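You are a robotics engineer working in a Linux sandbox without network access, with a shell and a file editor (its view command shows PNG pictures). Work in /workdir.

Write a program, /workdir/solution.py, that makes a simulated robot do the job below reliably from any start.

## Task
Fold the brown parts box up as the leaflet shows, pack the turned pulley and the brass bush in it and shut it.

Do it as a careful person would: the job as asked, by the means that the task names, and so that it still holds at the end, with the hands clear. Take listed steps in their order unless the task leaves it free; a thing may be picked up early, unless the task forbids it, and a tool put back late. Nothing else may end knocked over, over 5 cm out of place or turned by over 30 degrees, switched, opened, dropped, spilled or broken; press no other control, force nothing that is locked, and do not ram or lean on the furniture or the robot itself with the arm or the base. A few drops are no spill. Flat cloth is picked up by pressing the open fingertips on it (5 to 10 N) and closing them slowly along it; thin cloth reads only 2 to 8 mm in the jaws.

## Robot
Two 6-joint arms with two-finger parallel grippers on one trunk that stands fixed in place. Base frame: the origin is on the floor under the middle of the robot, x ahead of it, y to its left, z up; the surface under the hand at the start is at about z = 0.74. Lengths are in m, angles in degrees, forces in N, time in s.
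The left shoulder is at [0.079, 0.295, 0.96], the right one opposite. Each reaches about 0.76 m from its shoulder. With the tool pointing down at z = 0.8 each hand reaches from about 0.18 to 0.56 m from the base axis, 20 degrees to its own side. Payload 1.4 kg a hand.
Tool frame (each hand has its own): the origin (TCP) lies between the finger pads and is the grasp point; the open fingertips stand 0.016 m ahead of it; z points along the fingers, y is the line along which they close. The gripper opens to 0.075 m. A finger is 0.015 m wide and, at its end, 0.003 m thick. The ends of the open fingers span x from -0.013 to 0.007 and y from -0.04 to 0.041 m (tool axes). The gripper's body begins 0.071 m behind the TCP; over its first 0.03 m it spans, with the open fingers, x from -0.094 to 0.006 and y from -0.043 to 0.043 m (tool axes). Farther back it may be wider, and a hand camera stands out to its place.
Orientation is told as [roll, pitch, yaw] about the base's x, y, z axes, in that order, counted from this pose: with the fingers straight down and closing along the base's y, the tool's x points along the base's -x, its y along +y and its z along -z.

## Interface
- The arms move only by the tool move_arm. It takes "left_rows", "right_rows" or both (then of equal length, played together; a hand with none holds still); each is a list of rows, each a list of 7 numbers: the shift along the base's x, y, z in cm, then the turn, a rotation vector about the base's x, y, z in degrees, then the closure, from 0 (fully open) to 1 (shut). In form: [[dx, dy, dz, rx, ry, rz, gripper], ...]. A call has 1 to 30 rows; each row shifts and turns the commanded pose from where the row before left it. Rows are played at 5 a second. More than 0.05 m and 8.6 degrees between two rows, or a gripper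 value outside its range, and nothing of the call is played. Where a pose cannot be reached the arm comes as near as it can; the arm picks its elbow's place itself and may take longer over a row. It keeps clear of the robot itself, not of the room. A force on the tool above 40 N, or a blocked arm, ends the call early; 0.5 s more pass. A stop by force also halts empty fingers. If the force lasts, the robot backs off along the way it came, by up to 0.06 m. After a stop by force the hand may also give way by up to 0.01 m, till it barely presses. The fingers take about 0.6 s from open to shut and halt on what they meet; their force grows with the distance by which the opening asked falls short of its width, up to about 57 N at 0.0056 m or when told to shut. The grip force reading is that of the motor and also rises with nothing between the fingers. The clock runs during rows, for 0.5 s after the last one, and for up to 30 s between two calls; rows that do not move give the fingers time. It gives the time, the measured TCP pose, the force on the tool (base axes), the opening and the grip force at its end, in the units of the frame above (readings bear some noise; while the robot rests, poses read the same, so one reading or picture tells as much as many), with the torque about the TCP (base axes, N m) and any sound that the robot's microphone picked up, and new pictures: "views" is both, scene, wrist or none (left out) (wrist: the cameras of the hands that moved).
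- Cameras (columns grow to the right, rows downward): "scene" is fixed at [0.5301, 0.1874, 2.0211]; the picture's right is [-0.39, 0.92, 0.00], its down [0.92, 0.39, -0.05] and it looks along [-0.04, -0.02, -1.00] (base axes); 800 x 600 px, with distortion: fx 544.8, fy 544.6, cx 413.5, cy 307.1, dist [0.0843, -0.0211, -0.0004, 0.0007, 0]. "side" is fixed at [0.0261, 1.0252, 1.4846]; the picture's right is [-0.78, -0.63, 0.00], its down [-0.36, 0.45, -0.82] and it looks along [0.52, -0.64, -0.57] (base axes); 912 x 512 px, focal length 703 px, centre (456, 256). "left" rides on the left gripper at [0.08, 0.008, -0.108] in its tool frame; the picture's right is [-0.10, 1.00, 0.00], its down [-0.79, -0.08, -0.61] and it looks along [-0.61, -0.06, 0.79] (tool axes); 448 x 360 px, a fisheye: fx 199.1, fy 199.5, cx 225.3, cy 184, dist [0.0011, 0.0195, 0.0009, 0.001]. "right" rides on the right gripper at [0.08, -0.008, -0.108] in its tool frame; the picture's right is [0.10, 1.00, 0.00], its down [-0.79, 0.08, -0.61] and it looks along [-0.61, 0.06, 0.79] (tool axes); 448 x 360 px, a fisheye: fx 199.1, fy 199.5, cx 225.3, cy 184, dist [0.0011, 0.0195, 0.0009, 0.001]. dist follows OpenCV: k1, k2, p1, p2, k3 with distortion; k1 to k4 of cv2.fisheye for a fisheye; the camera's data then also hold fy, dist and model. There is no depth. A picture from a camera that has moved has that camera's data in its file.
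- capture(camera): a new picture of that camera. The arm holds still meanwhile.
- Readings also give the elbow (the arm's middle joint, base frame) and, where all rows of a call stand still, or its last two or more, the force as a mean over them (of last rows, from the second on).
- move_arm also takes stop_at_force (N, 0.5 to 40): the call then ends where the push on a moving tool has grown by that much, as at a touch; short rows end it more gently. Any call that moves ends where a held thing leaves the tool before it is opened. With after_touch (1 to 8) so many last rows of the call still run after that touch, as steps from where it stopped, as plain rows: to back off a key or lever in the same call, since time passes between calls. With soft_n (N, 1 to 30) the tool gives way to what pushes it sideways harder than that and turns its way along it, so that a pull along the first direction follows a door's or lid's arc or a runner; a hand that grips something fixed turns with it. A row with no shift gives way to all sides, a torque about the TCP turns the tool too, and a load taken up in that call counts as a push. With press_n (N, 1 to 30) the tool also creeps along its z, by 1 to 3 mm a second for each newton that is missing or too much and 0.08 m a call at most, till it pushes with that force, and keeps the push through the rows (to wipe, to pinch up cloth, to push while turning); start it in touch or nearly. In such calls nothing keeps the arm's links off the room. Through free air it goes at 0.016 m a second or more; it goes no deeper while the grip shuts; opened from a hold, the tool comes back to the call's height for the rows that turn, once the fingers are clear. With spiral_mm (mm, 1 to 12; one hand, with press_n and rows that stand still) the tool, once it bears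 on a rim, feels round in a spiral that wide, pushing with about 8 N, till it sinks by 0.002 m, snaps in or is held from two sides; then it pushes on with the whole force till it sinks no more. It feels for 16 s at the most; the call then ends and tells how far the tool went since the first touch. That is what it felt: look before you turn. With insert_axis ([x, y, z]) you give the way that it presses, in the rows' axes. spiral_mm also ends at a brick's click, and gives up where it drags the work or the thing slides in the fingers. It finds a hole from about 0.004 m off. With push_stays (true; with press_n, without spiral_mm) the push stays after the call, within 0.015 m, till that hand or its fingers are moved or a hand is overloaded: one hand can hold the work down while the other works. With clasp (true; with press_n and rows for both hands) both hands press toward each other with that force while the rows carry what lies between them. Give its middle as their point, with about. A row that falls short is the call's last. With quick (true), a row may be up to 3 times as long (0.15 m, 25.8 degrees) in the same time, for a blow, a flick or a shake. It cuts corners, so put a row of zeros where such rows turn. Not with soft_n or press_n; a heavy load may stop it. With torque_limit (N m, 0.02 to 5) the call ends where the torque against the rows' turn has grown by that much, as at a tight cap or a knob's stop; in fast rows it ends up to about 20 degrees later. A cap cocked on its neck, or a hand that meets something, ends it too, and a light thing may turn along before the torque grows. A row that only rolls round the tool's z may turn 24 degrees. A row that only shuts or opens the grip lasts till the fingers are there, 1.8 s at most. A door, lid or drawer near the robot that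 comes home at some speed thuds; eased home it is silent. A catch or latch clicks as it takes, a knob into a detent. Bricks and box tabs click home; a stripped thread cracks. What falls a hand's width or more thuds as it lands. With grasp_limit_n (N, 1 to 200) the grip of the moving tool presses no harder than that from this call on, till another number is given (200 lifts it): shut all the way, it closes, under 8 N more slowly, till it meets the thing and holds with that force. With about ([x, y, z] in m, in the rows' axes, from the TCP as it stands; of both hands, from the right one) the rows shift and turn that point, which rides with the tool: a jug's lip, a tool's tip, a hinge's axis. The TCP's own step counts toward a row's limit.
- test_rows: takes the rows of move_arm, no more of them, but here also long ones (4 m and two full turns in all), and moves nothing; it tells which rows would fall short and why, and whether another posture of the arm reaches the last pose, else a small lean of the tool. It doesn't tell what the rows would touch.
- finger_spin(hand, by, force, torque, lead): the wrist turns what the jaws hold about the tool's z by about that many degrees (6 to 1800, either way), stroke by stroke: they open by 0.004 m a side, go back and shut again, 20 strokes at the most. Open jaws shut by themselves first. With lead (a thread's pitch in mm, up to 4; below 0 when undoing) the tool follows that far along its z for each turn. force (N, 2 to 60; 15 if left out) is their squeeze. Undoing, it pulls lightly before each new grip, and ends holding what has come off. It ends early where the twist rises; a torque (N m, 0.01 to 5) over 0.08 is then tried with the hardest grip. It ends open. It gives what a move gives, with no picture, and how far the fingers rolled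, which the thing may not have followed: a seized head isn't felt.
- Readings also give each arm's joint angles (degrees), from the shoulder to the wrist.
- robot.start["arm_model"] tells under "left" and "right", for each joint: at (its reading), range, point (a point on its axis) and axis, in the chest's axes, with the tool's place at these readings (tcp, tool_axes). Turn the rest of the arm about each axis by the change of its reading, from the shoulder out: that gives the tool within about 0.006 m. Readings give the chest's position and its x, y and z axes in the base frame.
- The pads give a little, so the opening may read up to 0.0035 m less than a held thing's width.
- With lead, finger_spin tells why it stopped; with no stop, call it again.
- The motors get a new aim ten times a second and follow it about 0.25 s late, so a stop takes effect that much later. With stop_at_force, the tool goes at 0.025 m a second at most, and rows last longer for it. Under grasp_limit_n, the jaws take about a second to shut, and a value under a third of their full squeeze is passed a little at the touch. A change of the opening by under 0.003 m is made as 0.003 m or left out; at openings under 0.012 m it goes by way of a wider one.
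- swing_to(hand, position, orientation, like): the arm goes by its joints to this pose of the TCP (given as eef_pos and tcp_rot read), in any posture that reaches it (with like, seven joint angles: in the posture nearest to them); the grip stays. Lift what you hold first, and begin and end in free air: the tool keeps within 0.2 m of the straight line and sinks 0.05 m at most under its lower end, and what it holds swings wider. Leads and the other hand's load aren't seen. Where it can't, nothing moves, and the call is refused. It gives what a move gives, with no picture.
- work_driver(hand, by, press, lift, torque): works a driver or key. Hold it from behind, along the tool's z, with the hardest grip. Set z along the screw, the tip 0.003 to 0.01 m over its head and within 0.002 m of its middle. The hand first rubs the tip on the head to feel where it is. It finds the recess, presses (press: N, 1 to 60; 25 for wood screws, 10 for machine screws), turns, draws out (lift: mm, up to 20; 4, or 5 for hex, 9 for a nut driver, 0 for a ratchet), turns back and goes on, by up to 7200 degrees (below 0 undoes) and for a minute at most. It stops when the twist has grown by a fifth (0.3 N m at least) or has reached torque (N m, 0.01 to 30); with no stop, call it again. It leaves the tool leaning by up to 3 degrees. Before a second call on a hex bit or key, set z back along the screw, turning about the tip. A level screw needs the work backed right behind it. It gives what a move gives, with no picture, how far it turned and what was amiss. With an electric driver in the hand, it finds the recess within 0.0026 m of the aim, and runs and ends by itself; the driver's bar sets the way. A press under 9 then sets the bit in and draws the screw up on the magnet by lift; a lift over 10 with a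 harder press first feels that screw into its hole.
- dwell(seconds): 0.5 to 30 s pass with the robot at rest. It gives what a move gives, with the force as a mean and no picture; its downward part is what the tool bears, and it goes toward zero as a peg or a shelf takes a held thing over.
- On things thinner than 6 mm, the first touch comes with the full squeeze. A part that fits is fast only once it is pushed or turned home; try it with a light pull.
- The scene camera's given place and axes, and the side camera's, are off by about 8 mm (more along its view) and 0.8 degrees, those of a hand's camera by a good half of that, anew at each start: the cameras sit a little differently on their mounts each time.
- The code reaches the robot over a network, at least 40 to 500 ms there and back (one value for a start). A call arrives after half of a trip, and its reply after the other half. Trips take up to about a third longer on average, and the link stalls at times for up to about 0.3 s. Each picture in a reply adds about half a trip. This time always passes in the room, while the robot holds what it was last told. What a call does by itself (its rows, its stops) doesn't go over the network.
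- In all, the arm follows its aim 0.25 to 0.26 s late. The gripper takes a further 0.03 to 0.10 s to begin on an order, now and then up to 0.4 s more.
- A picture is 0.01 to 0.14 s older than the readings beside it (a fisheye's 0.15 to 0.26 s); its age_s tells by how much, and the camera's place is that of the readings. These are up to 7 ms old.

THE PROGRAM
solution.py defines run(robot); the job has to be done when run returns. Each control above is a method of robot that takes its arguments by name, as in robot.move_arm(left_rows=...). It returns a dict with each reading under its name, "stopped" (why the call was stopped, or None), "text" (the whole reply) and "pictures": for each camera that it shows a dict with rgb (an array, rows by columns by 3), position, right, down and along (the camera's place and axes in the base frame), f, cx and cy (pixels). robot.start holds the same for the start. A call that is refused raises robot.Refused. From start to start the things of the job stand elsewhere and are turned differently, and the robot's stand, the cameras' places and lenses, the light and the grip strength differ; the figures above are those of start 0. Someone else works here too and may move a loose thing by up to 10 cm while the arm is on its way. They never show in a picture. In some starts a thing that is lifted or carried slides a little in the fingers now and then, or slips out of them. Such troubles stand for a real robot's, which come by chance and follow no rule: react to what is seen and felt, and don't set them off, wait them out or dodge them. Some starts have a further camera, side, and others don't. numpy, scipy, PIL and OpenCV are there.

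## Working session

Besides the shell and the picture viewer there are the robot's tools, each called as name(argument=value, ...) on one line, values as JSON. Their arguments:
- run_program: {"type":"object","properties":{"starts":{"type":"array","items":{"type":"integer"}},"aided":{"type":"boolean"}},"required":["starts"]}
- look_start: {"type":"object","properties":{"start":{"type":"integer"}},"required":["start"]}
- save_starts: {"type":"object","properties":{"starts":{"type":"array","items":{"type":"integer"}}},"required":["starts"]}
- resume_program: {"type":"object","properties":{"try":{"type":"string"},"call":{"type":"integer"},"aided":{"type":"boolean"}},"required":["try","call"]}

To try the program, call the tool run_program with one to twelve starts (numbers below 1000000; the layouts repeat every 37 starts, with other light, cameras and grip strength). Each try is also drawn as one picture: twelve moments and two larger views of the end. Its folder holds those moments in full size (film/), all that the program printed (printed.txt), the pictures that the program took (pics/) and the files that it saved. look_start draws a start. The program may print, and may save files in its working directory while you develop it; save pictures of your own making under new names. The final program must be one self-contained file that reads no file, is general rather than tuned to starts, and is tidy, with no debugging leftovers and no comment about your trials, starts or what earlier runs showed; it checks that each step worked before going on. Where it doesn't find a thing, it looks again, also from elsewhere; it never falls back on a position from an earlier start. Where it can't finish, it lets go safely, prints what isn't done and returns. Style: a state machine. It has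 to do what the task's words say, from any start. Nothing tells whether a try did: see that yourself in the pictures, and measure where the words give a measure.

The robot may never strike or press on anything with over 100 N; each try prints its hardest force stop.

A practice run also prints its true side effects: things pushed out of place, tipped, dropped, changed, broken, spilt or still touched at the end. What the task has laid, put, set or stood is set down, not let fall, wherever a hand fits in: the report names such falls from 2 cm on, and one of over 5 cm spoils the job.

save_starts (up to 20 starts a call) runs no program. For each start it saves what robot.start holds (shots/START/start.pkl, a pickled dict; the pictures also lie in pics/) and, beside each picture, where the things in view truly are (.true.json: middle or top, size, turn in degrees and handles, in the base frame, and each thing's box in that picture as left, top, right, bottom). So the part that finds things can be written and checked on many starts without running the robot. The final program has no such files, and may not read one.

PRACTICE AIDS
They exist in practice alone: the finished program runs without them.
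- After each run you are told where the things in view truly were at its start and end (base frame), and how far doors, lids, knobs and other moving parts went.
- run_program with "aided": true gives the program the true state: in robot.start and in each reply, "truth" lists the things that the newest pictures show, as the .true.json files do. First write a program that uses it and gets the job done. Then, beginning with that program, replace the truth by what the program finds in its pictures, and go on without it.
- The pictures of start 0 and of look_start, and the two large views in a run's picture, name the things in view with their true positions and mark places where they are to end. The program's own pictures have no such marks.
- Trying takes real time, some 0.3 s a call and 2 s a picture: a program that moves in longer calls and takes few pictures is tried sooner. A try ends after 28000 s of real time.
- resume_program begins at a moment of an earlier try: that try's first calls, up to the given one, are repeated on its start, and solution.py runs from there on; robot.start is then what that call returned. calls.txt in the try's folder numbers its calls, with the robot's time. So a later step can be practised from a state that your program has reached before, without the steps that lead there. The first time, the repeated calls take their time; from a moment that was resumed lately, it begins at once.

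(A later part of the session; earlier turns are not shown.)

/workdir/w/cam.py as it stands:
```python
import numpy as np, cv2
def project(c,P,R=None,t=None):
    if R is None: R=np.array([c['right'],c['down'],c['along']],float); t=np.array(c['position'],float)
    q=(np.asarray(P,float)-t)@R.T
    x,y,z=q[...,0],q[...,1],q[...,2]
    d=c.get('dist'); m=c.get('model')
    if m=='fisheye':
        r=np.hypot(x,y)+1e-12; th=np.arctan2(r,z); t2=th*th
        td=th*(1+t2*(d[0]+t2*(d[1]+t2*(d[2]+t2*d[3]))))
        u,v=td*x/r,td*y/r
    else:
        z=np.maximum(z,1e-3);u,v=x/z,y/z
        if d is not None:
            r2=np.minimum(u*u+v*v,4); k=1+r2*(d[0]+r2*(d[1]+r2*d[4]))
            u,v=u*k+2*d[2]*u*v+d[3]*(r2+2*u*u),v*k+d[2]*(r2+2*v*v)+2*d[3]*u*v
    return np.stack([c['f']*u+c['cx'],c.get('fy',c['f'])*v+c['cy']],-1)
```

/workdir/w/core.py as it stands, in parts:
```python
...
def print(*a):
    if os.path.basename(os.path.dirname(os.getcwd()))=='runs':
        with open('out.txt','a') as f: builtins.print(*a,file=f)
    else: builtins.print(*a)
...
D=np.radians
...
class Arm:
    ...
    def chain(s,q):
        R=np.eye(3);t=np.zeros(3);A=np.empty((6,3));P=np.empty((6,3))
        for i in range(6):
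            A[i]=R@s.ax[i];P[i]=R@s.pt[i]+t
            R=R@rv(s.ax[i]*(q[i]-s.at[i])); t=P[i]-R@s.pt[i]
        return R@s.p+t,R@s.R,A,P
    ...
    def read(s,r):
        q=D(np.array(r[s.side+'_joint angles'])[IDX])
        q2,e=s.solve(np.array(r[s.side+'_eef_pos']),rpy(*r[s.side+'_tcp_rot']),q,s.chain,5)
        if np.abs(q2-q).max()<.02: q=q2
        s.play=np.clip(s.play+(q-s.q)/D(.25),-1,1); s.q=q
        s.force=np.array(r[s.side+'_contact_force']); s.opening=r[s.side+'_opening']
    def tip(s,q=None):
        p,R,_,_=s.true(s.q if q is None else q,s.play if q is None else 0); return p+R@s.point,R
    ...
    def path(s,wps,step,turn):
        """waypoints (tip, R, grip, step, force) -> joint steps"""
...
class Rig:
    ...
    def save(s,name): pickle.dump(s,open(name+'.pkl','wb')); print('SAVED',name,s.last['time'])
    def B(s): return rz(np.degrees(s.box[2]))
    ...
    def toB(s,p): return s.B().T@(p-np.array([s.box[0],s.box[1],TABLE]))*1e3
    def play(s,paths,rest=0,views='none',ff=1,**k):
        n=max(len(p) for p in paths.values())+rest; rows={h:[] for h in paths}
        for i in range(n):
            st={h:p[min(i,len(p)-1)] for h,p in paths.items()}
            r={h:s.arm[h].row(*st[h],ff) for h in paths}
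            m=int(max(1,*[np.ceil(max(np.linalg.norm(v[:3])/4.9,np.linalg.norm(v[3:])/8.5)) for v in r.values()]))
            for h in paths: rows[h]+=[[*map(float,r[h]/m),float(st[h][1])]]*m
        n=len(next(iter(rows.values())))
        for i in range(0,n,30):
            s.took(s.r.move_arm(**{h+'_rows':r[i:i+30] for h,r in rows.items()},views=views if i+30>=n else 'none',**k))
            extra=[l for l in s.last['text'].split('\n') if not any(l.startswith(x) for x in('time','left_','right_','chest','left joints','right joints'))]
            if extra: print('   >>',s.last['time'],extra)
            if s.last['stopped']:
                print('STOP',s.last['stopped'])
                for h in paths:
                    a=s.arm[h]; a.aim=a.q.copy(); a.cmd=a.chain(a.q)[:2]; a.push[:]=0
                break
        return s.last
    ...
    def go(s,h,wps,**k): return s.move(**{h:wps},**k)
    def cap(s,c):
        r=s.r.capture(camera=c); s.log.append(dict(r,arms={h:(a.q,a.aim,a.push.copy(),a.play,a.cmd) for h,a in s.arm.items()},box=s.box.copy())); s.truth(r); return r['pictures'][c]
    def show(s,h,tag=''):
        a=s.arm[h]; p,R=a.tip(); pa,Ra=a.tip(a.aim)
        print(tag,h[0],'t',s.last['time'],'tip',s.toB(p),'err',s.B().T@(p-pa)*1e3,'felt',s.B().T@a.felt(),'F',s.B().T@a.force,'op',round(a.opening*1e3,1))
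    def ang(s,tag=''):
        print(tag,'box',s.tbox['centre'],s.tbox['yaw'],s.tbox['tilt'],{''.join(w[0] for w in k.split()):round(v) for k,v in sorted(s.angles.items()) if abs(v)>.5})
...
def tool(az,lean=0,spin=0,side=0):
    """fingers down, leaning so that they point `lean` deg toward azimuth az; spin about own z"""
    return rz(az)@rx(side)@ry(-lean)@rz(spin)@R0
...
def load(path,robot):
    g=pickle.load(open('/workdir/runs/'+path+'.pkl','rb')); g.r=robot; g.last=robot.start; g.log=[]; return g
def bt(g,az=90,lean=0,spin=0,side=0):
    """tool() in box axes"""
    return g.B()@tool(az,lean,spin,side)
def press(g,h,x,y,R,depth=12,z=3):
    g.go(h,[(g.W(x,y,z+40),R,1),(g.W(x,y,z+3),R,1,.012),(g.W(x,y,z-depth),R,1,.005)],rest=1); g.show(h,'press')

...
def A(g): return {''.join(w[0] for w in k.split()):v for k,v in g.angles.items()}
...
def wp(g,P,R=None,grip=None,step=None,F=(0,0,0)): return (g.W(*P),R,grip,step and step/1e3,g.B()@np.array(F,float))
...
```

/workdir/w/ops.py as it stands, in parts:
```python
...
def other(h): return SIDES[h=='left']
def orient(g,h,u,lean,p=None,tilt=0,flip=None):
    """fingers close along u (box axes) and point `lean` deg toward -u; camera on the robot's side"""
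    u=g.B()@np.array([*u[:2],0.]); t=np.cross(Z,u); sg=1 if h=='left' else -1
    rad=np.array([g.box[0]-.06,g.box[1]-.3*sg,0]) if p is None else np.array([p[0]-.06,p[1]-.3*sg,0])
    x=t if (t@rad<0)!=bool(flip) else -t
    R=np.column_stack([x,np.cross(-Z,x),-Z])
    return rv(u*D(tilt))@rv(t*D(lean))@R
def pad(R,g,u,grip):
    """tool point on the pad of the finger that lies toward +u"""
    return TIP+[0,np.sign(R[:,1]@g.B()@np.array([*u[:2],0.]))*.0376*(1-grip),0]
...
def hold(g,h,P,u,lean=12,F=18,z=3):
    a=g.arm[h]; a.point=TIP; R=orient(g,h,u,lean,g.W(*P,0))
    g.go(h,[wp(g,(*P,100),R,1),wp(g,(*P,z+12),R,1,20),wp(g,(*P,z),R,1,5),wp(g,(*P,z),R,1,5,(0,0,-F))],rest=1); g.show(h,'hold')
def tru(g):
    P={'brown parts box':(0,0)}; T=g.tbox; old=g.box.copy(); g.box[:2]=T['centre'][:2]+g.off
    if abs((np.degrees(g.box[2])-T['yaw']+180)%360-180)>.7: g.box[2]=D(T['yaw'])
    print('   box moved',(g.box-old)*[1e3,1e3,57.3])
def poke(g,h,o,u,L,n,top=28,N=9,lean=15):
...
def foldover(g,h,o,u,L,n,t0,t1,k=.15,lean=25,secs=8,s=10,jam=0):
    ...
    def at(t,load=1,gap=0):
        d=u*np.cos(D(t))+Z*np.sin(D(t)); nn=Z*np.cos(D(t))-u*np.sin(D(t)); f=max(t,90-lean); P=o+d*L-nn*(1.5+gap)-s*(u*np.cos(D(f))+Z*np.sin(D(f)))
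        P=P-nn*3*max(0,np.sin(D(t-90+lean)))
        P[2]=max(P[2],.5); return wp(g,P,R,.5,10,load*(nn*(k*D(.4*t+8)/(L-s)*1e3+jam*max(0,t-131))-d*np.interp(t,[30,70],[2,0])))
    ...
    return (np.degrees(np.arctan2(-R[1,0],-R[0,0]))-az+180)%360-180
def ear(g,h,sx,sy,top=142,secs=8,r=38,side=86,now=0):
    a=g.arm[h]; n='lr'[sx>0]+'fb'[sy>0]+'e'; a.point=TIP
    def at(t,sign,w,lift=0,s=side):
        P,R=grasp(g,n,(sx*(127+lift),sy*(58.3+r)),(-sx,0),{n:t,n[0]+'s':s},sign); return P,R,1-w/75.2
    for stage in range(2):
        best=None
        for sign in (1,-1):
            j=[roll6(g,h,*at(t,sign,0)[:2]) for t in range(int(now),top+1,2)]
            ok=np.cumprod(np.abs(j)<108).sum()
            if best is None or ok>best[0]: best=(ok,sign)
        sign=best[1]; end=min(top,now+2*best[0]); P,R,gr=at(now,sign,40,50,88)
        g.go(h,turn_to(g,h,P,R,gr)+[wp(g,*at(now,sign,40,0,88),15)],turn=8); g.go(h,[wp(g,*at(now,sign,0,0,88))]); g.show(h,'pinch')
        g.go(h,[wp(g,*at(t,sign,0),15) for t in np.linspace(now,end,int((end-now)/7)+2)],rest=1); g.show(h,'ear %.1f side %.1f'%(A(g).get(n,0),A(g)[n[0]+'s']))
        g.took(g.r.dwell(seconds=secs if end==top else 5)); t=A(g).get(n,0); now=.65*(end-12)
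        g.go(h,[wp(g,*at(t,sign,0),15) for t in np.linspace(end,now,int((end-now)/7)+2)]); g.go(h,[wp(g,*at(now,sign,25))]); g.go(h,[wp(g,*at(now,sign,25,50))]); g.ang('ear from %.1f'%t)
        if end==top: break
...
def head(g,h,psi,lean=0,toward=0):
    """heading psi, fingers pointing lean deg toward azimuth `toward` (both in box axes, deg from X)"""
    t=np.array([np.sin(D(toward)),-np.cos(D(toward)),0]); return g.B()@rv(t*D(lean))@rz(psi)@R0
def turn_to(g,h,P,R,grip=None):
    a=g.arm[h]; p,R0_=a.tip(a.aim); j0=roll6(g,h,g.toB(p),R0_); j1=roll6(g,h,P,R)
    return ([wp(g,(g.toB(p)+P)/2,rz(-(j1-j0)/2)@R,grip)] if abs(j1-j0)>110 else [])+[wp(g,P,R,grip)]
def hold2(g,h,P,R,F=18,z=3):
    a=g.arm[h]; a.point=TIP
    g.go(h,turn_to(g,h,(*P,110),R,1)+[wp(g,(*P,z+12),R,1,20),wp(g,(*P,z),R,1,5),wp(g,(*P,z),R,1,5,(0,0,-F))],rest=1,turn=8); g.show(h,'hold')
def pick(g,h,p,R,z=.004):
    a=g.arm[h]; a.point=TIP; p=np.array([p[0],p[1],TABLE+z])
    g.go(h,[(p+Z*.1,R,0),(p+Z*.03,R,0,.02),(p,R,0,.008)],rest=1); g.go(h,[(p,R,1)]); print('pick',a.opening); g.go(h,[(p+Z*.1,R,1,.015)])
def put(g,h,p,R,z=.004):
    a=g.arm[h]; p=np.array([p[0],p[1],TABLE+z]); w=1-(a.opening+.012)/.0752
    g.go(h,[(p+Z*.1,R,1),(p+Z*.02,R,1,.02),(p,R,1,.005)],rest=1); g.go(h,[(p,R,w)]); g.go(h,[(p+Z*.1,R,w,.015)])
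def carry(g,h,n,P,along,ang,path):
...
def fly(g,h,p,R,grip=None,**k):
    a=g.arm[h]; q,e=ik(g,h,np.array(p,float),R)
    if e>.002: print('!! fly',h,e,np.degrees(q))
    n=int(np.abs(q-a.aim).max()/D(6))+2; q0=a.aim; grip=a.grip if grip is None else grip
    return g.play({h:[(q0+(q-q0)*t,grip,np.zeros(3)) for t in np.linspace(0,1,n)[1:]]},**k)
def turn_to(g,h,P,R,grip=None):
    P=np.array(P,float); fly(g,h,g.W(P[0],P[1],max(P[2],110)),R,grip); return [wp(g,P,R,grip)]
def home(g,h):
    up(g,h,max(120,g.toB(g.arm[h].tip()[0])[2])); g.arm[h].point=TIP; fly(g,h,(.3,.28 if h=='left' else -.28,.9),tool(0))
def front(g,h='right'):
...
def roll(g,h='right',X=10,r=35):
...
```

```bash
cd /workdir; cat >> w/o <<'EOF'
d=$(ls -d runs/* | tail -1); grep SAVED $d/out.txt | while read a n t; do echo "$n: call $(grep " $t s" $d/calls.txt | head -1)"; done
EOF
/workdir/w/o | grep -v -E "^(pinch|hold|bite|lift|held)" | head -70
```

```text
== runs/030_start10
   >> 464.5 ['stops so far: 1, the hardest at 43 N']
   >> 466.2 ['stops so far: 1, the hardest at 43 N']
   >> 467.4 ['stops so far: 1, the hardest at 43 N']
carry r t 467.4 tip [100.6  30.2  68.1] err [10.4 30.2 31.2] felt [  2.6  -2.6 -22.7] F [0.6 0.4 0.5] op 0.0
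   >> 468.5 ['stops so far: 1, the hardest at 43 N']
   >> 469.9 ['stops so far: 1, the hardest at 43 N']
   >> 471.3 ['stops so far: 1, the hardest at 43 N']
   box moved [ 50.  98. -65.]
   >> 472.4 ['stops so far: 1, the hardest at 43 N']
   >> 475.9 ['stops so far: 1, the hardest at 43 N']
!! fly right 0.023964073027239897 [45.7 78.6  3.1 86.9 90.  51.8]
   >> 478.4 ['right hand out of reach, approached as far as the arm can: row 9 (row 9: joint 4 at its end (1 is at the shoulder); short by 0.01 m and 0.0 degrees)', 'stops so far: 1, the hardest at 43 N']
                         ~~~^^^^^^^^^^^^^^^^^^^^^^^^^^^^^^^^^^^^^^^^^
  File "/workdir/w/ops.py", line 120, in fly
    return g.play({h:[(q0+(q-q0)*t,grip,np.zeros(3)) for t in np.linspace(0,1,n)[1:]]},**k)
           ~~~~~~^^^^^^^^^^^^^^^^^^^^^^^^^^^^^^^^^^^^^^^^^^^^^^^^^^^^^^^^^^^^^^^^^^^^^^^^^^
  File "/workdir/w/ops.py", line 81, in play
    if 'out of reach' in r['text']: raise RuntimeError('short')
                                    ^^^^^^^^^^^^^^^^^^^^^^^^^^^
RuntimeError: short
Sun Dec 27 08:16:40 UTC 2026
```

```bash
cd /workdir; paste runs/028_start10/calls.txt runs/030_start10/calls.txt runs/029_start10/calls.txt | sed -n 48,80p; cat runs/030_start10/printed.txt | head; ls runs/030_start10/film
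```

```text
48 165.6 s move_arm	48 165.6 s move_arm	48 165.6 s move_arm
49 167.7 s move_arm	49 167.7 s move_arm	49 167.7 s move_arm
50 171.2 s move_arm	50 171.2 s move_arm	50 171.2 s move_arm
51 172.2 s move_arm	51 172.2 s move_arm	51 172.2 s move_arm
52 174.3 s move_arm	52 174.3 s move_arm	52 174.3 s move_arm
53 178.4 s move_arm	53 178.4 s move_arm	53 178.4 s move_arm
54 180.0 s move_arm	54 180.0 s move_arm	54 180.0 s move_arm
55 182.0 s move_arm	55 182.0 s move_arm	55 182.4 s move_arm
56 186.3 s move_arm	56 186.3 s move_arm	56 186.7 s move_arm
57 187.4 s move_arm	57 187.4 s move_arm	57 187.9 s move_arm
58 189.5 s move_arm	58 189.5 s move_arm	58 190.0 s move_arm
59 192.4 s move_arm	59 192.4 s move_arm	59 192.9 s move_arm
60 194.0 s move_arm	60 194.0 s move_arm	60 194.6 s move_arm
61 195.1 s move_arm	61 195.1 s move_arm	61 195.6 s move_arm
62 197.2 s move_arm	62 197.2 s move_arm	62 197.7 s move_arm
63 198.6 s move_arm	63 198.6 s move_arm	63 198.6 s move_arm
64 200.0 s move_arm	64 200.0 s move_arm	64 200.1 s move_arm
65 201.1 s move_arm	65 201.1 s move_arm	65 201.1 s move_arm
66 203.0 s move_arm	66 203.0 s move_arm	66 203.0 s move_arm
67 206.5 s move_arm	67 206.5 s move_arm	67 206.3 s move_arm
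68 210.2 s move_arm	68 210.2 s move_arm	68 210.0 s move_arm
69 212.1 s move_arm	69 212.1 s move_arm	69 211.9 s move_arm
70 213.8 s move_arm	70 213.8 s move_arm	70 213.6 s move_arm
71 215.0 s move_arm	71 215.0 s move_arm	71 214.7 s move_arm
72 218.9 s move_arm	72 218.9 s move_arm	72 218.5 s move_arm
73 224.6 s dwell	73 224.6 s dwell	73 224.2 s dwell
74 226.4 s move_arm	74 226.4 s move_arm	74 226.1 s move_arm
75 227.5 s move_arm	75 227.5 s move_arm	75 227.1 s move_arm
76 228.8 s move_arm	76 228.8 s move_arm	76 228.2 s move_arm
77 235.1 s move_arm	77 235.1 s move_arm	77 234.5 s move_arm
78 236.8 s move_arm	78 236.8 s move_arm	78 236.2 s move_arm
79 237.8 s move_arm	79 237.8 s move_arm	79 237.3 s move_arm
80 242.2 s move_arm	80 242.2 s move_arm	80 241.6 s move_arm
Traceback (most recent call last):
  File "solution.py", line 7, in run
    carry(g,'right','ls',(-127,0),(1,0),{'ls':91},[(.36,-.06,0)]); home(g,'right'); g.ang(); g.save('ears')
    ~~~~~^^^^^^^^^^^^^^^^^^^^^^^^^^^^^^^^^^^^^^^^^^^^^^^^^^^^^^^^
  File "/workdir/w/ops.py", line 106, in carry
    g.go(h,turn_to(g,h,T+back*60,R,.45)+[wp(g,T,R,.45,15)],turn=8); g.go(h,[wp(g,T,R,1)]); g.show(h,'carry'); W=[]
00_416s.png
01_416s.png
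02_439s.png
03_439s.png
04_439s.png
05_439s.png
06_464s.png
07_464s.png
08_464s.png
09_464s.png
10_478s.png
11_478s.png
```

```bash
cd /workdir && python - <<'EOF'
s=open('w/core.py').read()
s=s.replace("g.last=robot.start; g.log=[]; return g","""g.last=robot.start; g.log=[]
    if robot.start:
        for h,a in g.arm.items():
            d=np.linalg.norm(a.chain(a.q)[0]-robot.start[h+'_eef_pos'])
            if d>.006: raise RuntimeError('state mismatch %s %.3f'%(h,d))
    return g""")
s=s.replace("if not any(l.startswith(x) for x in('time',","if not any(l.startswith(x) for x in('stops so far','time',")
s=s.replace("a.push[:]=0\n                break","a.push[:]=0\n                raise RuntimeError('stopped')")
open('w/core.py','w').write(s)
s=open('w/ops.py').read()
s=s.replace("side=86,now=0","side=88,now=0")
s=s.replace("g.go(h,[wp(g,*at(t,sign,0),15) for t in np.linspace(end,now,int((end-now)/7)+2)]); g.go(h,[wp(g,*at(now,sign,25))]); g.go(h,[wp(g,*at(now,sign,25,50))])","g.go(h,[wp(g,*at(t,sign,0),15) for t in np.linspace(end,now,int((end-now)/7)+2)]+[wp(g,*at(now,sign,0,0,92))]); g.go(h,[wp(g,*at(now,sign,25,0,90))]); g.go(h,[wp(g,*at(now,sign,25,50,90))])")
s=s.replace("g.go(h,[(p,R,1)]); print('pick'","g.go(h,[(p,R,1)],rest=3); print('pick'")
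s=s.replace("if e>.002: print('!! fly',h,e,np.degrees(q))","if e>.002: print('!! fly',h,e,np.degrees(q)); raise RuntimeError('fly')")
open('w/ops.py','w').write(s)
EOF
cat > solution.py <<'EOF'
import sys,os
sys.path.insert(0,'/workdir/w')
from ops import *
def run(robot):
    g=load('005_start10/cal',robot); g.off=g.box[:2]-g.tbox['centre'][:2]
    for h,sx,n in (('left',-1,'ls'),('right',1,'rs')):
        hold(g,other(h),(-sx*55,0),(-sx,0)); tru(g)
        poke(g,h,(sx*91.5,0),(sx,0),58.2,n); tru(g)
        foldover(g,h,(sx*91.5,0),(sx,0),58.2,n,10,150,jam=.5); tru(g)
        home(g,h); home(g,other(h))
    g.save('sides')
    for p,q in (((.46,-.23),(.44,-.37)),((.417,-.137),(.35,-.37))):
        pick(g,'right',p+g.off,tool(0)); put(g,'right',q,tool(0))
    carry(g,'right','rs',(127,0),(-1,0),{'rs':90},[(.385,0,D(-90))]); home(g,'right')
    for h,sx in (('right',1),('left',-1)):
        for sy in (-1,1):
            o=other(h); hold2(g,o,(-sx*70,-sy*100),head(g,o,0 if sx>0 else 180,20,0 if sx>0 else 180),18); tru(g)
            ear(g,h,sx,sy,now=A(g)['lr'[sx>0]+'fb'[sy>0]+'e'],top=148 if sy>0 else 140); tru(g); home(g,h); home(g,o)
    g.save('earsA')
    carry(g,'left','ls',(-127,0),(1,0),{'ls':91},[(.37,-.04,D(-50))]); home(g,'left')
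    carry(g,'right','ls',(-127,0),(1,0),{'ls':91},[(.36,-.06,0)]); home(g,'right'); g.ang(); g.save('ears')
    front(g); g.save('curl')
    R=head(g,'left',0,20,-90); g.go('left',[wp(g,(-25,15,3)),wp(g,(-25,15,8))]); home(g,'left'); hold2(g,'left',(-25,100),head(g,'left',0,15,-90),18); g.ang()
    roll(g); home(g,'right'); home(g,'left'); g.ang(); g.save('front'); g.cap('side')
EOF
```

```text
(no output)
```

resume_program(try="005_start10", call=20, aided=true)

```text
start 10: the program crashed; ended at 185 s after 36 calls; force stops 0; side effects: none; picture: runs/031_start10/film.png
truly, at the start (base frame, m): brown parts box middle [0.341, 0.069, 0.741], turned -101.0 degrees; turned pulley middle [0.417, -0.137, 0.748], turned 157.0 degrees; brown parts box inside top [0.343, 0.068, 0.743], turned -101.0 degrees; brass bush middle [0.46, -0.23, 0.749], turned 157.0 degrees; brown parts box right back ear middle [0.405, -0.066, 0.741], turned to 0.0 degrees (shut 90.0, open 0.0); brown parts box right side middle [0.319, -0.05, 0.741], turned to -0.0 degrees (shut 90.0, open 0.0); brown parts box front wall middle [0.252, 0.085, 0.741], turned to -0.0 degrees (shut 90.0, open 0.0); brown parts box left side middle [0.364, 0.187, 0.741], turned to -0.0 degrees (shut 90.0, open 0.0); brown parts box wall top middle [0.22, 0.091, 0.741], turned to -0.0 degrees (shut 90.0, open 0.0); brown parts box left front ear middle [0.277, 0.203, 0.741], turned to -0.0 degrees (shut 90.0, open 0.0); brown parts box right lid wing middle [0.498, -0.07, 0.741], turned to 0.0 degrees (shut 90.0, open 0.0); brown parts box right front ear middle [0.233, -0.034, 0.741], turned to -0.0 degrees (shut 90.0, open 0.0); brown parts box back wall middle [0.431, 0.052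, 0.741], turned to -0.0 degrees (shut 90.0, open 0.0); brown parts box inner wall middle [0.189, 0.097, 0.741], turned to -0.0 degrees (shut 90.0, open 0.0); brown parts box left back ear middle [0.45, 0.171, 0.741], turned to 0.0 degrees (shut 90.0, open 0.0); brown parts box lid middle [0.515, 0.036, 0.741], turned to -0.0 degrees (shut 90.0, open 0.0)
truly, at the end (base frame, m): brown parts box middle [0.341, 0.069, 0.741], turned -101.0 degrees; turned pulley middle [0.341, -0.371, 0.748], turned 161.0 degrees; brown parts box inside top [0.343, 0.069, 0.743], turned -101.0 degrees; brass bush middle [0.433, -0.374, 0.749], turned 157.0 degrees; brown parts box left front ear middle [0.276, 0.186, 0.77], turned to -22.3 degrees (shut 90.0, open 0.0); brown parts box left side middle [0.358, 0.159, 0.771], turned to 89.3 degrees (shut 90.0, open 0.0); brown parts box left back ear middle [0.444, 0.155, 0.77], turned to -22.2 degrees (shut 90.0, open 0.0); brown parts box front wall middle [0.252, 0.086, 0.742], turned to 0.0 degrees (shut 90.0, open 0.0); brown parts box wall top middle [0.22, 0.092, 0.742], turned to 0.0 degrees (shut 90.0, open 0.0); brown parts box inner wall middle [0.189, 0.098, 0.742], turned to 0.0 degrees (shut 90.0, open 0.0); brown parts box back wall middle [0.431, 0.052, 0.742], turned to 0.1 degrees (shut 90.0, open 0.0); brown parts box left lid wing middle [0.537, 0.142, 0.742], turned to 0.0 degrees (shut 90.0, open 0.0); brown parts box right back ear middle [0.407, -0.046, 0.77], turned to -17.7 degrees (shut 90.0, open 0.0); brown parts box right front ear middle [0.238, -0.015, 0.77], turned to -17.7 degrees (shut 90.0, open 0.0); brown parts box right side middle [0.324, -0.022, 0.771], turned to 88.1 degrees (shut 90.0, open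 0.0); brown parts box right lid wing middle [0.497, -0.07, 0.742], turned to 0.0 degrees (shut 90.0, open 0.0)
truly, parts that move: brown parts box right back ear turns from 90 (shut) to 0 (open) degrees: 0 at the start, -37.3 to 0.1 on the way, -17.7 at the end; brown parts box right side turns from 90 (shut) to 0 (open) degrees: -0 at the start, -0 to 149.3 on the way, 88.1 at the end; brown parts box front wall turns from 90 (shut) to 0 (open) degrees: -0 at the start, -0 to 0.1 on the way, 0 at the end; brown parts box left side turns from 90 (shut) to 0 (open) degrees: -0 at the start, -0 to 151.8 on the way, 89.3 at the end; brown parts box wall top turns from 90 (shut) to 0 (open) degrees: -0 at the start, -0 to -0 on the way, 0 at the end; brown parts box left front ear turns from 90 (shut) to 0 (open) degrees: -0 at the start, -47.1 to -0 on the way, -22.3 at the end; brown parts box right lid wing turns from 90 (shut) to 0 (open) degrees: 0 at the start, 0 to 0 on the way, 0 at the end; brown parts box right front ear turns from 90 (shut) to 0 (open) degrees: -0 at the start, -37.3 to 0.1 on the way, -17.7 at the end
Traceback (most recent call last):
  File "solution.py", line 13, in run
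    pick(g,'right',p+g.off,tool(0)); put(g,'right',q,tool(0))
                                     ~~~^^^^^^^^^^^^^^^^^^^^^
  File "/workdir/w/ops.py", line 98, in put
    g.go(h,[(p+Z*.1,R,1),(p+Z*.02,R,1,.02),(p,R,1,.005)],rest=1); g.go(h,[(p,R,w)]); g.go(h,[(p+Z*.1,R,w,.015)])
    ~~~~^^^^^^^^^^^^^^^^^^^^^^^^^^^^^^^^^^^^^^^^^^^^^^^^^^^^^^^^
  File "/workdir/w/core.py", line 141, in go
    def go(s,h,wps,**k): return s.move(**{h:wps},**k)
                                ~~~~~~^^^^^^^^^^^^^^^
  File "/workdir/w/core.py", line 140, in move
    return s.play({h:s.arm[h].path(w,step,turn) for h,w in(('left',left),('right',right)) if w},**k)
           ~~~~~~^^^^^^^^^^^^^^^^^^^^^^^^^^^^^^^^^^^^^^^^^^^^^^^^^^^^^^^^^^^^^^^^^^^^^^^^^^^^^^^^^^^
  File "/workdir/w/ops.py", line 80, in play
    r=_play(s,paths,*a,**k)
  File "/workdir/w/core.py", line 127, in play
    raise RuntimeError('stopped')
RuntimeError: stopped
```

```bash
cd /workdir; /workdir/w/o | grep -v -E "^(pinch|hold|bite|lift|held|   box moved|!! clear|ear [0-9])" | head -70
```

```text
== runs/031_start10
poked box [0.341, 0.068, 0.741] -101.0 0 {'ls': 7}
fold 143.9 l t 92.3 tip [-51.2   1.4  29.4] err [ 0.8  1.4 -0.1] felt [  6.4  -0.  -12. ] F [-5.7  0.2 13.6] op 37.8
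folded from 151.8 box [0.341, 0.068, 0.741] -101.0 0 {'lbe': -22, 'lfe': -22, 'ls': 89}
poked box [0.341, 0.069, 0.741] -101.0 0 {'lbe': -22, 'lfe': -22, 'ls': 89, 'rs': 6}
fold 143.6 r t 138.9 tip [54.3  2.4 28.4] err [ 2.3  2.4 -1.1] felt [ -6.7  -0.1 -11. ] F [ 7.7 -1.9 12.1] op 38.1
folded from 149.3 box [0.341, 0.069, 0.741] -101.0 0 {'lbe': -22, 'lfe': -22, 'ls': 89, 'rbe': -18, 'rfe': -18, 'rs': 88}
SAVED sides 159.6
pick 0.0367
pick 0.0543
   >> 185.2 ['heard: thud', 'stopped in row 13 (right hand): the held thing left the tool; the commanded pose is now the measured one']
STOP stopped in row 13 (right hand): the held thing left the tool; the commanded pose is now the measured one
  File "/workdir/w/core.py", line 140, in move
    return s.play({h:s.arm[h].path(w,step,turn) for h,w in(('left',left),('right',right)) if w},**k)
           ~~~~~~^^^^^^^^^^^^^^^^^^^^^^^^^^^^^^^^^^^^^^^^^^^^^^^^^^^^^^^^^^^^^^^^^^^^^^^^^^^^^^^^^^^
  File "/workdir/w/ops.py", line 80, in play
    r=_play(s,paths,*a,**k)
  File "/workdir/w/core.py", line 127, in play
    raise RuntimeError('stopped')
RuntimeError: stopped
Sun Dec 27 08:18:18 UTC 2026
sides: call 46 159.6 s move_arm
```

```bash
cd /workdir && python - <<'EOF'
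s=open('solution.py').read()
i=s.index("    g=load("); j=s.index("    carry(g,'right','rs'")
s=s[:i]+"""    g=load('031_start10/sides',robot)
    for p,q in (((.46,-.23),(.44,-.37)),((.417,-.137),(.35,-.37))):
        try: pick(g,'right',p+g.off,tool(0)); put(g,'right',q,tool(0))
        except RuntimeError: up(g,'right')
"""+s[j:]
open('solution.py','w').write(s)
EOF
```

```text
(no output)
```

resume_program(try="031_start10", call=46, aided=true)

```text
start 10: the program ran to its end; ended at 562 s after 165 calls; force stops 0; side effects: none; picture: runs/032_start10/film.png
truly, at the start (base frame, m): brown parts box middle [0.341, 0.069, 0.741], turned -101.0 degrees; turned pulley middle [0.417, -0.137, 0.748], turned 157.0 degrees; brown parts box inside top [0.343, 0.068, 0.743], turned -101.0 degrees; brass bush middle [0.46, -0.23, 0.749], turned 157.0 degrees; brown parts box right back ear middle [0.405, -0.066, 0.741], turned to 0.0 degrees (shut 90.0, open 0.0); brown parts box right side middle [0.319, -0.05, 0.741], turned to -0.0 degrees (shut 90.0, open 0.0); brown parts box front wall middle [0.252, 0.085, 0.741], turned to -0.0 degrees (shut 90.0, open 0.0); brown parts box left side middle [0.364, 0.187, 0.741], turned to -0.0 degrees (shut 90.0, open 0.0); brown parts box wall top middle [0.22, 0.091, 0.741], turned to -0.0 degrees (shut 90.0, open 0.0); brown parts box left front ear middle [0.277, 0.203, 0.741], turned to -0.0 degrees (shut 90.0, open 0.0); brown parts box right lid wing middle [0.498, -0.07, 0.741], turned to 0.0 degrees (shut 90.0, open 0.0); brown parts box right front ear middle [0.233, -0.034, 0.741], turned to -0.0 degrees (shut 90.0, open 0.0); brown parts box back wall middle [0.431, 0.052, 0.741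], turned to -0.0 degrees (shut 90.0, open 0.0); brown parts box inner wall middle [0.189, 0.097, 0.741], turned to -0.0 degrees (shut 90.0, open 0.0); brown parts box left back ear middle [0.45, 0.171, 0.741], turned to 0.0 degrees (shut 90.0, open 0.0); brown parts box lid middle [0.515, 0.036, 0.741], turned to -0.0 degrees (shut 90.0, open 0.0)
truly, at the end (base frame, m): brown parts box middle [0.357, -0.063, 0.742], turned -1.0 degrees; turned pulley middle [0.34, -0.372, 0.748], turned 157.0 degrees; brown parts box inside top [0.357, -0.061, 0.743], turned -1.0 degrees; brass bush middle [0.433, -0.374, 0.749], turned 157.0 degrees; brown parts box inner wall middle [0.353, -0.218, 0.743], turned to 1.0 degrees (shut 90.0, open 0.0); brown parts box lid flap middle [0.363, 0.194, 0.742], turned to -0.0 degrees (shut 90.0, open 0.0); brown parts box wall top middle [0.354, -0.186, 0.742], turned to 0.9 degrees (shut 90.0, open 0.0); brown parts box left front ear middle [0.293, -0.124, 0.77], turned to 82.0 degrees (shut 90.0, open 0.0); brown parts box front wall middle [0.354, -0.154, 0.742], turned to 0.1 degrees (shut 90.0, open 0.0); brown parts box left lid wing middle [0.253, 0.119, 0.742], turned to 0.4 degrees (shut 90.0, open 0.0); brown parts box lid middle [0.361, 0.113, 0.742], turned to 0.1 degrees (shut 90.0, open 0.0); brown parts box right front ear middle [0.418, -0.127, 0.771], turned to 82.4 degrees (shut 90.0, open 0.0); brown parts box left side middle [0.266, -0.061, 0.771], turned to 90.4 degrees (shut 90.0, open 0.0); brown parts box right lid wing middle [0.469, 0.113, 0.742], turned to 1.1 degrees (shut 90.0, open 0.0); brown parts box right side middle [0.449, -0.065, 0.771], turned to 88.7 degrees (shut 90.0, open 0.0); brown parts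 box back wall middle [0.359, 0.028, 0.742], turned to -0.0 degrees (shut 90.0, open 0.0)
truly, parts that move: brown parts box right back ear turns from 90 (shut) to 0 (open) degrees: 0 at the start, -37.3 to 143.6 on the way, 85 at the end; brown parts box right side turns from 90 (shut) to 0 (open) degrees: -0 at the start, -0 to 149.3 on the way, 88.7 at the end; brown parts box front wall turns from 90 (shut) to 0 (open) degrees: -0 at the start, -0.2 to 5.8 on the way, 0.1 at the end; brown parts box left side turns from 90 (shut) to 0 (open) degrees: -0 at the start, -0 to 151.8 on the way, 90.4 at the end; brown parts box wall top turns from 90 (shut) to 0 (open) degrees: -0 at the start, -0 to 9.3 on the way, 0.9 at the end; brown parts box left front ear turns from 90 (shut) to 0 (open) degrees: -0 at the start, -47.1 to 138.8 on the way, 82 at the end; brown parts box right lid wing turns from 90 (shut) to 0 (open) degrees: 0 at the start, 0 to 1.2 on the way, 1.1 at the end; brown parts box right front ear turns from 90 (shut) to 0 (open) degrees: -0 at the start, -37.3 to 139.7 on the way, 82.4 at the end
```

```bash
cd /workdir; /workdir/w/o | grep -v -E "^(pinch|hold|bite|lift|held|   box moved|!! clear|ear [0-9])" | head -70
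```

```text
== runs/032_start10
pick 0.0367
pick 0.0543
carry r t 194.4 tip [90.9 -1.4 37.1] err [-0.6 -1.4  0.1] felt [0.4 0.5 1.3] F [0.5 0.1 1.9] op 2.2
ear from 62.6 box [0.385, -0.001, 0.742] -91.0 0 {'lbe': -22, 'lfe': -22, 'ls': 89, 'rbe': -18, 'rfe': 34, 'rs': 88}
ear from 139.7 box [0.384, 0.001, 0.742] -92.0 0 {'lbe': -22, 'lfe': -22, 'ls': 89, 'rbe': -18, 'rfe': 83, 'rs': 89}
ear from 143.6 box [0.384, 0.001, 0.742] -92.0 0 {'lbe': -22, 'lfe': -22, 'ls': 87, 'rbe': 84, 'rfe': 83, 'rs': 89, 'wt': 1}
ear from 143.3 box [0.383, 0.001, 0.742] -92.0 0 {'lbe': -22, 'lfe': -22, 'ls': 87, 'rbe': 85, 'rfe': 83, 'rs': 89, 'wt': 1}
ear from 66.8 box [0.384, 0.001, 0.742] -92.0 0 {'lbe': -22, 'lfe': 37, 'ls': 90, 'rbe': 85, 'rfe': 82, 'rs': 89, 'wt': 1}
ear from 138.8 box [0.383, 0.001, 0.742] -92.0 0 {'lbe': -22, 'lfe': 82, 'ls': 90, 'rbe': 85, 'rfe': 82, 'rs': 89, 'wt': 1}
ear from 140.4 box [0.383, 0.001, 0.742] -92.0 0 {'lbe': 82, 'lfe': 82, 'ls': 90, 'rbe': 85, 'rfe': 82, 'rs': 89, 'wt': 1}
ear from 139.5 box [0.384, 0.001, 0.742] -92.0 0 {'lbe': 83, 'lfe': 82, 'ls': 90, 'rbe': 85, 'rfe': 82, 'rs': 89, 'wt': 1}
SAVED earsA 447.3
carry l t 452.1 tip [-90.9  -0.8  36.9] err [-0.  -0.8 -0.1] felt [-0.1  0.   1.1] F [-0.5  0.4  3.1] op 2.2
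carry r t 467.4 tip [-91.8  -0.1  39.3] err [-1.  -0.1  2.3] felt [ 0.1  0.1 -0.5] F [0.7 0.4 4.7] op 2.2
 box [0.357, -0.063, 0.741] -2.0 0 {'lbe': 83, 'lfe': 82, 'ls': 90, 'rbe': 85, 'rfe': 82, 'rlw': 1, 'rs': 89, 'wt': 1}
SAVED ears 478.6
poked box [0.357, -0.063, 0.741] -1.0 0 {'iw': 1, 'lbe': 83, 'lfe': 82, 'ls': 90, 'rbe': 85, 'rfe': 82, 'rlw': 1, 'rs': 89, 'wt': 1}
 box [0.357, -0.063, 0.741] -1.0 0 {'iw': 1, 'lbe': 83, 'lfe': 82, 'ls': 90, 'rbe': 85, 'rfe': 82, 'rlw': 1, 'rs': 89, 'wt': 1}
 box [0.357, -0.063, 0.741] -1.0 0 {'iw': 1, 'lbe': 83, 'lfe': 82, 'ls': 90, 'rbe': 85, 'rfe': 82, 'rlw': 1, 'rs': 89, 'wt': 1}
SAVED curl 513.0
 box [0.357, -0.063, 0.741] -1.0 0 {'iw': 1, 'lbe': 83, 'lfe': 82, 'ls': 90, 'rbe': 85, 'rfe': 82, 'rlw': 1, 'rs': 89, 'wt': 1}
45 0 r t 530.2 tip [   8.5 -159.4   57.1] err [-1.5 -0.2  1. ] felt [ 0.3  1.1 -0.8] F [-0.2 -0.  -2.2] op 60.2
 box [0.357, -0.063, 0.741] -1.0 0 {'iw': 1, 'lbe': 83, 'lfe': 82, 'ls': 90, 'rbe': 85, 'rfe': 82, 'rlw': 1, 'rs': 89, 'wt': 1}
60 10 r t 532.0 tip [  11.1 -131.1   77.8] err [1.1 1.7 2.4] felt [ 0.2  1.3 -0.5] F [ 0.9 -0.4 -0.5] op 60.2
 box [0.357, -0.063, 0.741] -1.0 0 {'iw': 1, 'lbe': 83, 'lfe': 82, 'ls': 90, 'rbe': 85, 'rfe': 82, 'rlw': 1, 'rs': 89, 'wt': 1}
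72 25 r t 533.9 tip [ 11.  -99.1  85.8] err [1.  4.2 2.4] felt [ 0.1  1.2 -0.1] F [ 0.  -0.2 -1.5] op 60.2
 box [0.357, -0.063, 0.741] -1.0 0 {'iw': 1, 'lbe': 83, 'lfe': 82, 'ls': 90, 'rbe': 85, 'rfe': 82, 'rlw': 1, 'rs': 89, 'wt': 1}
78 45 r t 535.6 tip [ 10.9 -72.8  83.4] err [0.9 5.6 1.9] felt [-0.1  1.2 -1.5] F [-1.3 -0.6  0. ] op 55.2
 box [0.357, -0.063, 0.741] -1.0 0 {'iw': 1, 'lbe': 83, 'lfe': 82, 'ls': 90, 'rbe': 85, 'rfe': 82, 'rlw': 1, 'rs': 89, 'wt': 1}
80 65 r t 536.9 tip [  9.  -63.7  69.9] err [-1.   1.3 -2.7] felt [ 0.2  1.1 -1.8] F [0.3 0.  0.8] op 55.2
 box [0.357, -0.063, 0.741] -1.0 0 {'iw': 1, 'lbe': 83, 'lfe': 82, 'ls': 90, 'rbe': 85, 'rfe': 82, 'rlw': 1, 'rs': 89, 'wt': 1}
82 85 r t 538.1 tip [  8.1 -61.8  53.6] err [-1.9 -6.  -6.6] felt [-0.   1.5 -2.7] F [ 0.7 -0.5  1.1] op 55.2
 box [0.357, -0.063, 0.741] -1.0 0 {'iw': 1, 'lbe': 83, 'lfe': 82, 'ls': 90, 'rbe': 85, 'rfe': 82, 'rlw': 1, 'rs': 89, 'wt': 1}
85 100 r t 539.7 tip [  6.9 -57.6  41.4] err [ -3.1 -11.9 -10.4] felt [-0.2  1.4 -2.4] F [ 0.2 -0.7  0.4] op 43.1
 box [0.357, -0.063, 0.741] -1.0 0 {'iw': 1, 'lbe': 83, 'lfe': 82, 'ls': 90, 'rbe': 85, 'rfe': 82, 'rlw': 1, 'rs': 89, 'wt': 1}
88 112 r t 540.7 tip [  8.1 -58.8  33. ] err [ -1.9 -14.3  -9.4] felt [-0.3  1.2 -2.7] F [-0.6 -1.1  0.7] op 46.2
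 box [0.357, -0.063, 0.741] -1.0 0 {'iw': 1, 'lbe': 83, 'lfe': 82, 'ls': 90, 'rbe': 85, 'rfe': 82, 'rlw': 1, 'rs': 89, 'wt': 1}
90 125 r t 541.8 tip [  7.3 -62.9  26.1] err [ -2.7 -17.6  -9.2] felt [-0.5  0.9 -3. ] F [-1.4 -0.5  0.9] op 42.0
 box [0.357, -0.063, 0.741] -1.0 0 {'iw': 1, 'lbe': 83, 'lfe': 82, 'ls': 90, 'rbe': 85, 'rfe': 82, 'rlw': 1, 'rs': 89, 'wt': 1}
90 140 r t 543.2 tip [  7.3 -68.7  21.9] err [ -2.7 -20.7  -8.1] felt [-0.3  0.8 -2.2] F [-1.9 -1.3  1. ] op 35.0
 box [0.357, -0.063, 0.741] -1.0 0 {'iw': 1, 'lbe': 83, 'lfe': 82, 'ls': 90, 'rbe': 85, 'rfe': 82, 'rlw': 1, 'rs': 89, 'wt': 1}
90 152 r t 544.8 tip [  6.  -73.8  21.4] err [ -4.  -23.   -6.3] felt [-0.2  0.7 -2. ] F [-1.  -0.7  0. ] op 28.0
 box [0.357, -0.063, 0.741] -1.0 0 {'iw': 1, 'lbe': 83, 'lfe': 82, 'ls': 90, 'rbe': 85, 'rfe': 82, 'rlw': 1, 'rs': 89, 'wt': 1}
90 162 r t 546.1 tip [  5.9 -77.7  22.6] err [ -4.1 -24.1  -3.5] felt [-0.2  0.6 -2.4] F [-1.8 -0.8  1.1] op 22.1
 box [0.357, -0.063, 0.741] -1.0 0 {'iw': 1, 'lbe': 83, 'lfe': 82, 'ls': 90, 'rbe': 85, 'rfe': 82, 'rlw': 1, 'rs': 89, 'wt': 1}
90 170 r t 547.5 tip [  5.4 -80.7  23. ] err [ -4.6 -24.8  -2.2] felt [-0.2  0.4 -1.3] F [-1.3  0.1  1.4] op 17.1
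 box [0.357, -0.063, 0.741] -1.0 0 {'iw': 1, 'lbe': 83, 'lfe': 82, 'ls': 90, 'rbe': 85, 'rfe': 82, 'rlw': 1, 'rs': 89, 'wt': 1}
SAVED roll 547.5
 box [0.357, -0.063, 0.741] -1.0 0 {'iw': 1, 'lbe': 83, 'lfe': 82, 'ls': 90, 'rbe': 85, 'rfe': 82, 'rlw': 1, 'rs': 89, 'wt': 1}
 r t 550.6 tip [ 13.1 -62.5  27.1] err [ 3.1 -3.6  2.7] felt [-0.3  0.9 -1.8] F [-0.8 -1.   0.9] op 0.0
 box [0.357, -0.063, 0.741] -1.0 0 {'iw': 1, 'lbe': 83, 'lfe': 82, 'ls': 90, 'rbe': 85, 'rfe': 82, 'rlw': 1, 'rs': 89, 'wt': 1}
{'right back ear': 85.0, 'right side': 88.7, 'front wall': 0.1, 'left side': 90.4, 'wall top': 0.9, 'left front ear': 82.0, 'right lid wing': 1.2, 'right front ear': 82.4, 'back wall': -0.0, 'inner wall': 1.0, 
 box [0.357, -0.063, 0.741] -1.0 0 {'iw': 1, 'lbe': 83, 'lfe': 82, 'ls': 90, 'rbe': 85, 'rfe': 82, 'rlw': 1, 'rs': 89, 'wt': 1}
 box [0.357, -0.063, 0.742] -1.0 0 {'iw': 1, 'lbe': 83, 'lfe': 82, 'ls': 90, 'rbe': 85, 'rfe': 82, 'rlw': 1, 'rs': 89, 'wt': 1}
SAVED front 561.7
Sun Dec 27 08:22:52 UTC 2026
earsA: call 154 447.3 s move_arm
ears: call 170 478.6 s move_arm
curl: call 181 513.0 s move_arm
roll: call 202 547.5 s move_arm
front: call 210 561.7 s move_arm
```

```bash
cd /workdir; grep -E "^(bite|lift|held)" runs/032_start10/out.txt runs/031_start10/out.txt | cut -c1-200; cat > solution.py <<'EOF'
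import sys,os
sys.path.insert(0,'/workdir/w')
from ops import *
def run(robot):
    g=load('032_start10/ears',robot); h='right'; a=g.arm[h]; o='left'
    hold2(g,o,(-25,15),head(g,o,0,15,-90),18); tru(g)
    R=orient(g,h,(0,-1),15,g.W(0,-184,0)); g.go(h,turn_to(g,h,(0,-190,100),R,.5))
    o=np.array([0,-123,0.]); u=np.array([0,-1,0.]); L=60.6; a.point=pad(R,g,u,.5)
    for lean,N in ((15,9),(8,9),(15,13),(22,9)):
        R=orient(g,h,u,lean,g.W(*(o+u*L)))
        W=[wp(g,o+u*(L+10)+Z*12,R,.5,20),wp(g,o+u*(L+7),R,.5,5),wp(g,o+u*(L+7),R,.5,5,-5*Z),wp(g,o+u*L,R,.5,4,-5*Z-2*u),wp(g,o+u*L,R,.5,4,-5*Z-N*u)]
        g.go(h,W); g.show(h,'bite %d %d'%(lean,N))
        for t in (5,10,16,22,28,34,40,46):
            d=u*np.cos(D(t))+Z*np.sin(D(t)); nn=Z*np.cos(D(t))-u*np.sin(D(t)); g.go(h,[wp(g,o+d*L,R,.5,6,-N*d+nn*min(1.5,t/20))]); B=A(g); g.show(h,'%d: %.0f %.0f %.0f'%(t,B['fw'],B['wt'],B['iw']))
            if g.toB(a.tip()[0])[1]>-140: break
        g.go(h,[wp(g,o+d*L,R,.5,6,-4*d),wp(g,o+u*(L+3)+Z*20,R,.5,8,-1*u),wp(g,o+u*(L+12)+Z*3,R,.5,8)]); g.ang('poked')
        if A(g)['wt']>3: break
EOF
```

```text
runs/032_start10/out.txt:bite r t 491.0 tip [  -0.7 -181.4    0.6] err [-0.7  2.2  0.6] felt [ 0.1  8.2 -4.8] F [-1.8 -9.8 10.2] op 37.8
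runs/032_start10/out.txt:lift 8.8 r t 493.7 tip [   0.3 -175.8   29.4] err [ 0.3 -2.  -2.6] felt [-0.3  8.3 -4. ] F [-0.6 -9.  -0.2] op 37.8
runs/032_start10/out.txt:held 8.8 r t 499.3 tip [   0.6 -175.3   29.8] err [ 0.6 -1.5 -2.2] felt [-0.2  8.2 -4.2] F [-0.3 -9.4  1.1] op 37.8
runs/031_start10/out.txt:bite l t 76.6 tip [-145.3   -0.     0.9] err [ 4.4 -0.   0.9] felt [ 7.9 -0.1 -4.8] F [-8.2 -0.5  5.6] op 38.6
runs/031_start10/out.txt:lift 20.6 l t 79.2 tip [-141.6    0.6   21.6] err [ 1.3  0.6 -5.7] felt [ 7.7 -0.3 -2.5] F [-7.7 -0.9 -1.2] op 38.6
runs/031_start10/out.txt:held 21.7 l t 84.9 tip [-141.2    0.7   22.6] err [ 1.7  0.7 -4.7] felt [ 7.7 -0.3 -2.8] F [-7.8 -0.3 -1.4] op 38.6
runs/031_start10/out.txt:bite r t 123.0 tip [146.    3.7   0.8] err [-3.7  3.7  0.8] felt [-8.5  0.1 -4.2] F [ 8.3 -1.   6.5] op 38.6
runs/031_start10/out.txt:lift 17.8 r t 125.7 tip [142.    4.5  18.7] err [-0.9  4.5 -8.6] felt [-6.9 -0.5  0.6] F [ 6.7  0.6 -2.3] op 38.6
runs/031_start10/out.txt:held 20.2 r t 131.4 tip [140.8   3.8  21.2] err [-2.1  3.8 -6.1] felt [-7.  -0.3  0.5] F [ 7.3  1.2 -1.4] op 38.6
```

resume_program(try="032_start10", call=170, aided=true)

```text
start 10: the program crashed; ended at 463 s after 0 calls; force stops 0; side effects: none; picture: runs/033_start10/film.png
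truly, at the start (base frame, m): brown parts box middle [0.341, 0.069, 0.741], turned -101.0 degrees; turned pulley middle [0.417, -0.137, 0.748], turned 157.0 degrees; brown parts box inside top [0.343, 0.068, 0.743], turned -101.0 degrees; brass bush middle [0.46, -0.23, 0.749], turned 157.0 degrees; brown parts box right back ear middle [0.405, -0.066, 0.741], turned to 0.0 degrees (shut 90.0, open 0.0); brown parts box right side middle [0.319, -0.05, 0.741], turned to -0.0 degrees (shut 90.0, open 0.0); brown parts box front wall middle [0.252, 0.085, 0.741], turned to -0.0 degrees (shut 90.0, open 0.0); brown parts box left side middle [0.364, 0.187, 0.741], turned to -0.0 degrees (shut 90.0, open 0.0); brown parts box wall top middle [0.22, 0.091, 0.741], turned to -0.0 degrees (shut 90.0, open 0.0); brown parts box left front ear middle [0.277, 0.203, 0.741], turned to -0.0 degrees (shut 90.0, open 0.0); brown parts box right lid wing middle [0.498, -0.07, 0.741], turned to 0.0 degrees (shut 90.0, open 0.0); brown parts box right front ear middle [0.233, -0.034, 0.741], turned to -0.0 degrees (shut 90.0, open 0.0); brown parts box back wall middle [0.431, 0.052, 0.741], turned to -0.0 degrees (shut 90.0, open 0.0); brown parts box inner wall middle [0.189, 0.097, 0.741], turned to -0.0 degrees (shut 90.0, open 0.0); brown parts box left back ear middle [0.45, 0.171, 0.741], turned to 0.0 degrees (shut 90.0, open 0.0); brown parts box lid middle [0.515, 0.036, 0.741], turned to -0.0 degrees (shut 90.0, open 0.0)
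truly, at the end (base frame, m): brown parts box middle [0.341, 0.069, 0.742], turned -101.0 degrees; turned pulley middle [0.417, -0.137, 0.748], turned 157.0 degrees; brown parts box inside top [0.343, 0.069, 0.743], turned -101.0 degrees; brass bush middle [0.46, -0.232, 0.749], turned 167.0 degrees; brown parts box left front ear middle [0.276, 0.186, 0.77], turned to -22.2 degrees (shut 90.0, open 0.0); brown parts box left side middle [0.358, 0.159, 0.771], turned to 89.2 degrees (shut 90.0, open 0.0); brown parts box left back ear middle [0.444, 0.155, 0.77], turned to -22.1 degrees (shut 90.0, open 0.0); brown parts box front wall middle [0.252, 0.086, 0.742], turned to 0.1 degrees (shut 90.0, open 0.0); brown parts box wall top middle [0.22, 0.092, 0.742], turned to -0.0 degrees (shut 90.0, open 0.0); brown parts box inner wall middle [0.189, 0.098, 0.742], turned to -0.0 degrees (shut 90.0, open 0.0); brown parts box back wall middle [0.43, 0.052, 0.742], turned to 0.0 degrees (shut 90.0, open 0.0); brown parts box left lid wing middle [0.537, 0.142, 0.742], turned to 0.2 degrees (shut 90.0, open 0.0); brown parts box right front ear middle [0.238, -0.015, 0.77], turned to -17.6 degrees (shut 90.0, open 0.0); brown parts box right side middle [0.324, -0.022, 0.771], turned to 88.0 degrees (shut 90.0, open 0.0); brown parts box lid middle [0.514, 0.037, 0.742], turned to -0.0 degrees (shut 90.0, open 0.0); brown parts box right back ear middle [0.407, -0.046, 0.77], turned to -17.6 degrees (shut 90.0, open 0.0)
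truly, parts that move: brown parts box right back ear turns from 90 (shut) to 0 (open) degrees: 0 at the start, -17.7 to 0 on the way, -17.6 at the end; brown parts box right side turns from 90 (shut) to 0 (open) degrees: -0 at the start, -0 to 88.1 on the way, 88 at the end; brown parts box front wall turns from 90 (shut) to 0 (open) degrees: -0 at the start, -0 to 0.1 on the way, 0.1 at the end; brown parts box left side turns from 90 (shut) to 0 (open) degrees: -0 at the start, -0 to 89.3 on the way, 89.2 at the end; brown parts box wall top turns from 90 (shut) to 0 (open) degrees: -0 at the start, -0 to -0 on the way, -0 at the end; brown parts box left front ear turns from 90 (shut) to 0 (open) degrees: -0 at the start, -22.3 to -0 on the way, -22.2 at the end; brown parts box right lid wing turns from 90 (shut) to 0 (open) degrees: 0 at the start, 0 to 0.1 on the way, 0.1 at the end; brown parts box right front ear turns from 90 (shut) to 0 (open) degrees: -0 at the start, -17.7 to -0 on the way, -17.6 at the end
Traceback (most recent call last):
  File "solution.py", line 5, in run
    g=load('032_start10/ears',robot); h='right'; a=g.arm[h]; o='left'
  File "/workdir/w/core.py", line 183, in load
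    if d>.006: raise RuntimeError('state mismatch %s %.3f'%(h,d))
               ^^^^^^^^^^^^^^^^^^^^^^^^^^^^^^^^^^^^^^^^^^^^^^^^^^
RuntimeError: state mismatch left 0.006
```

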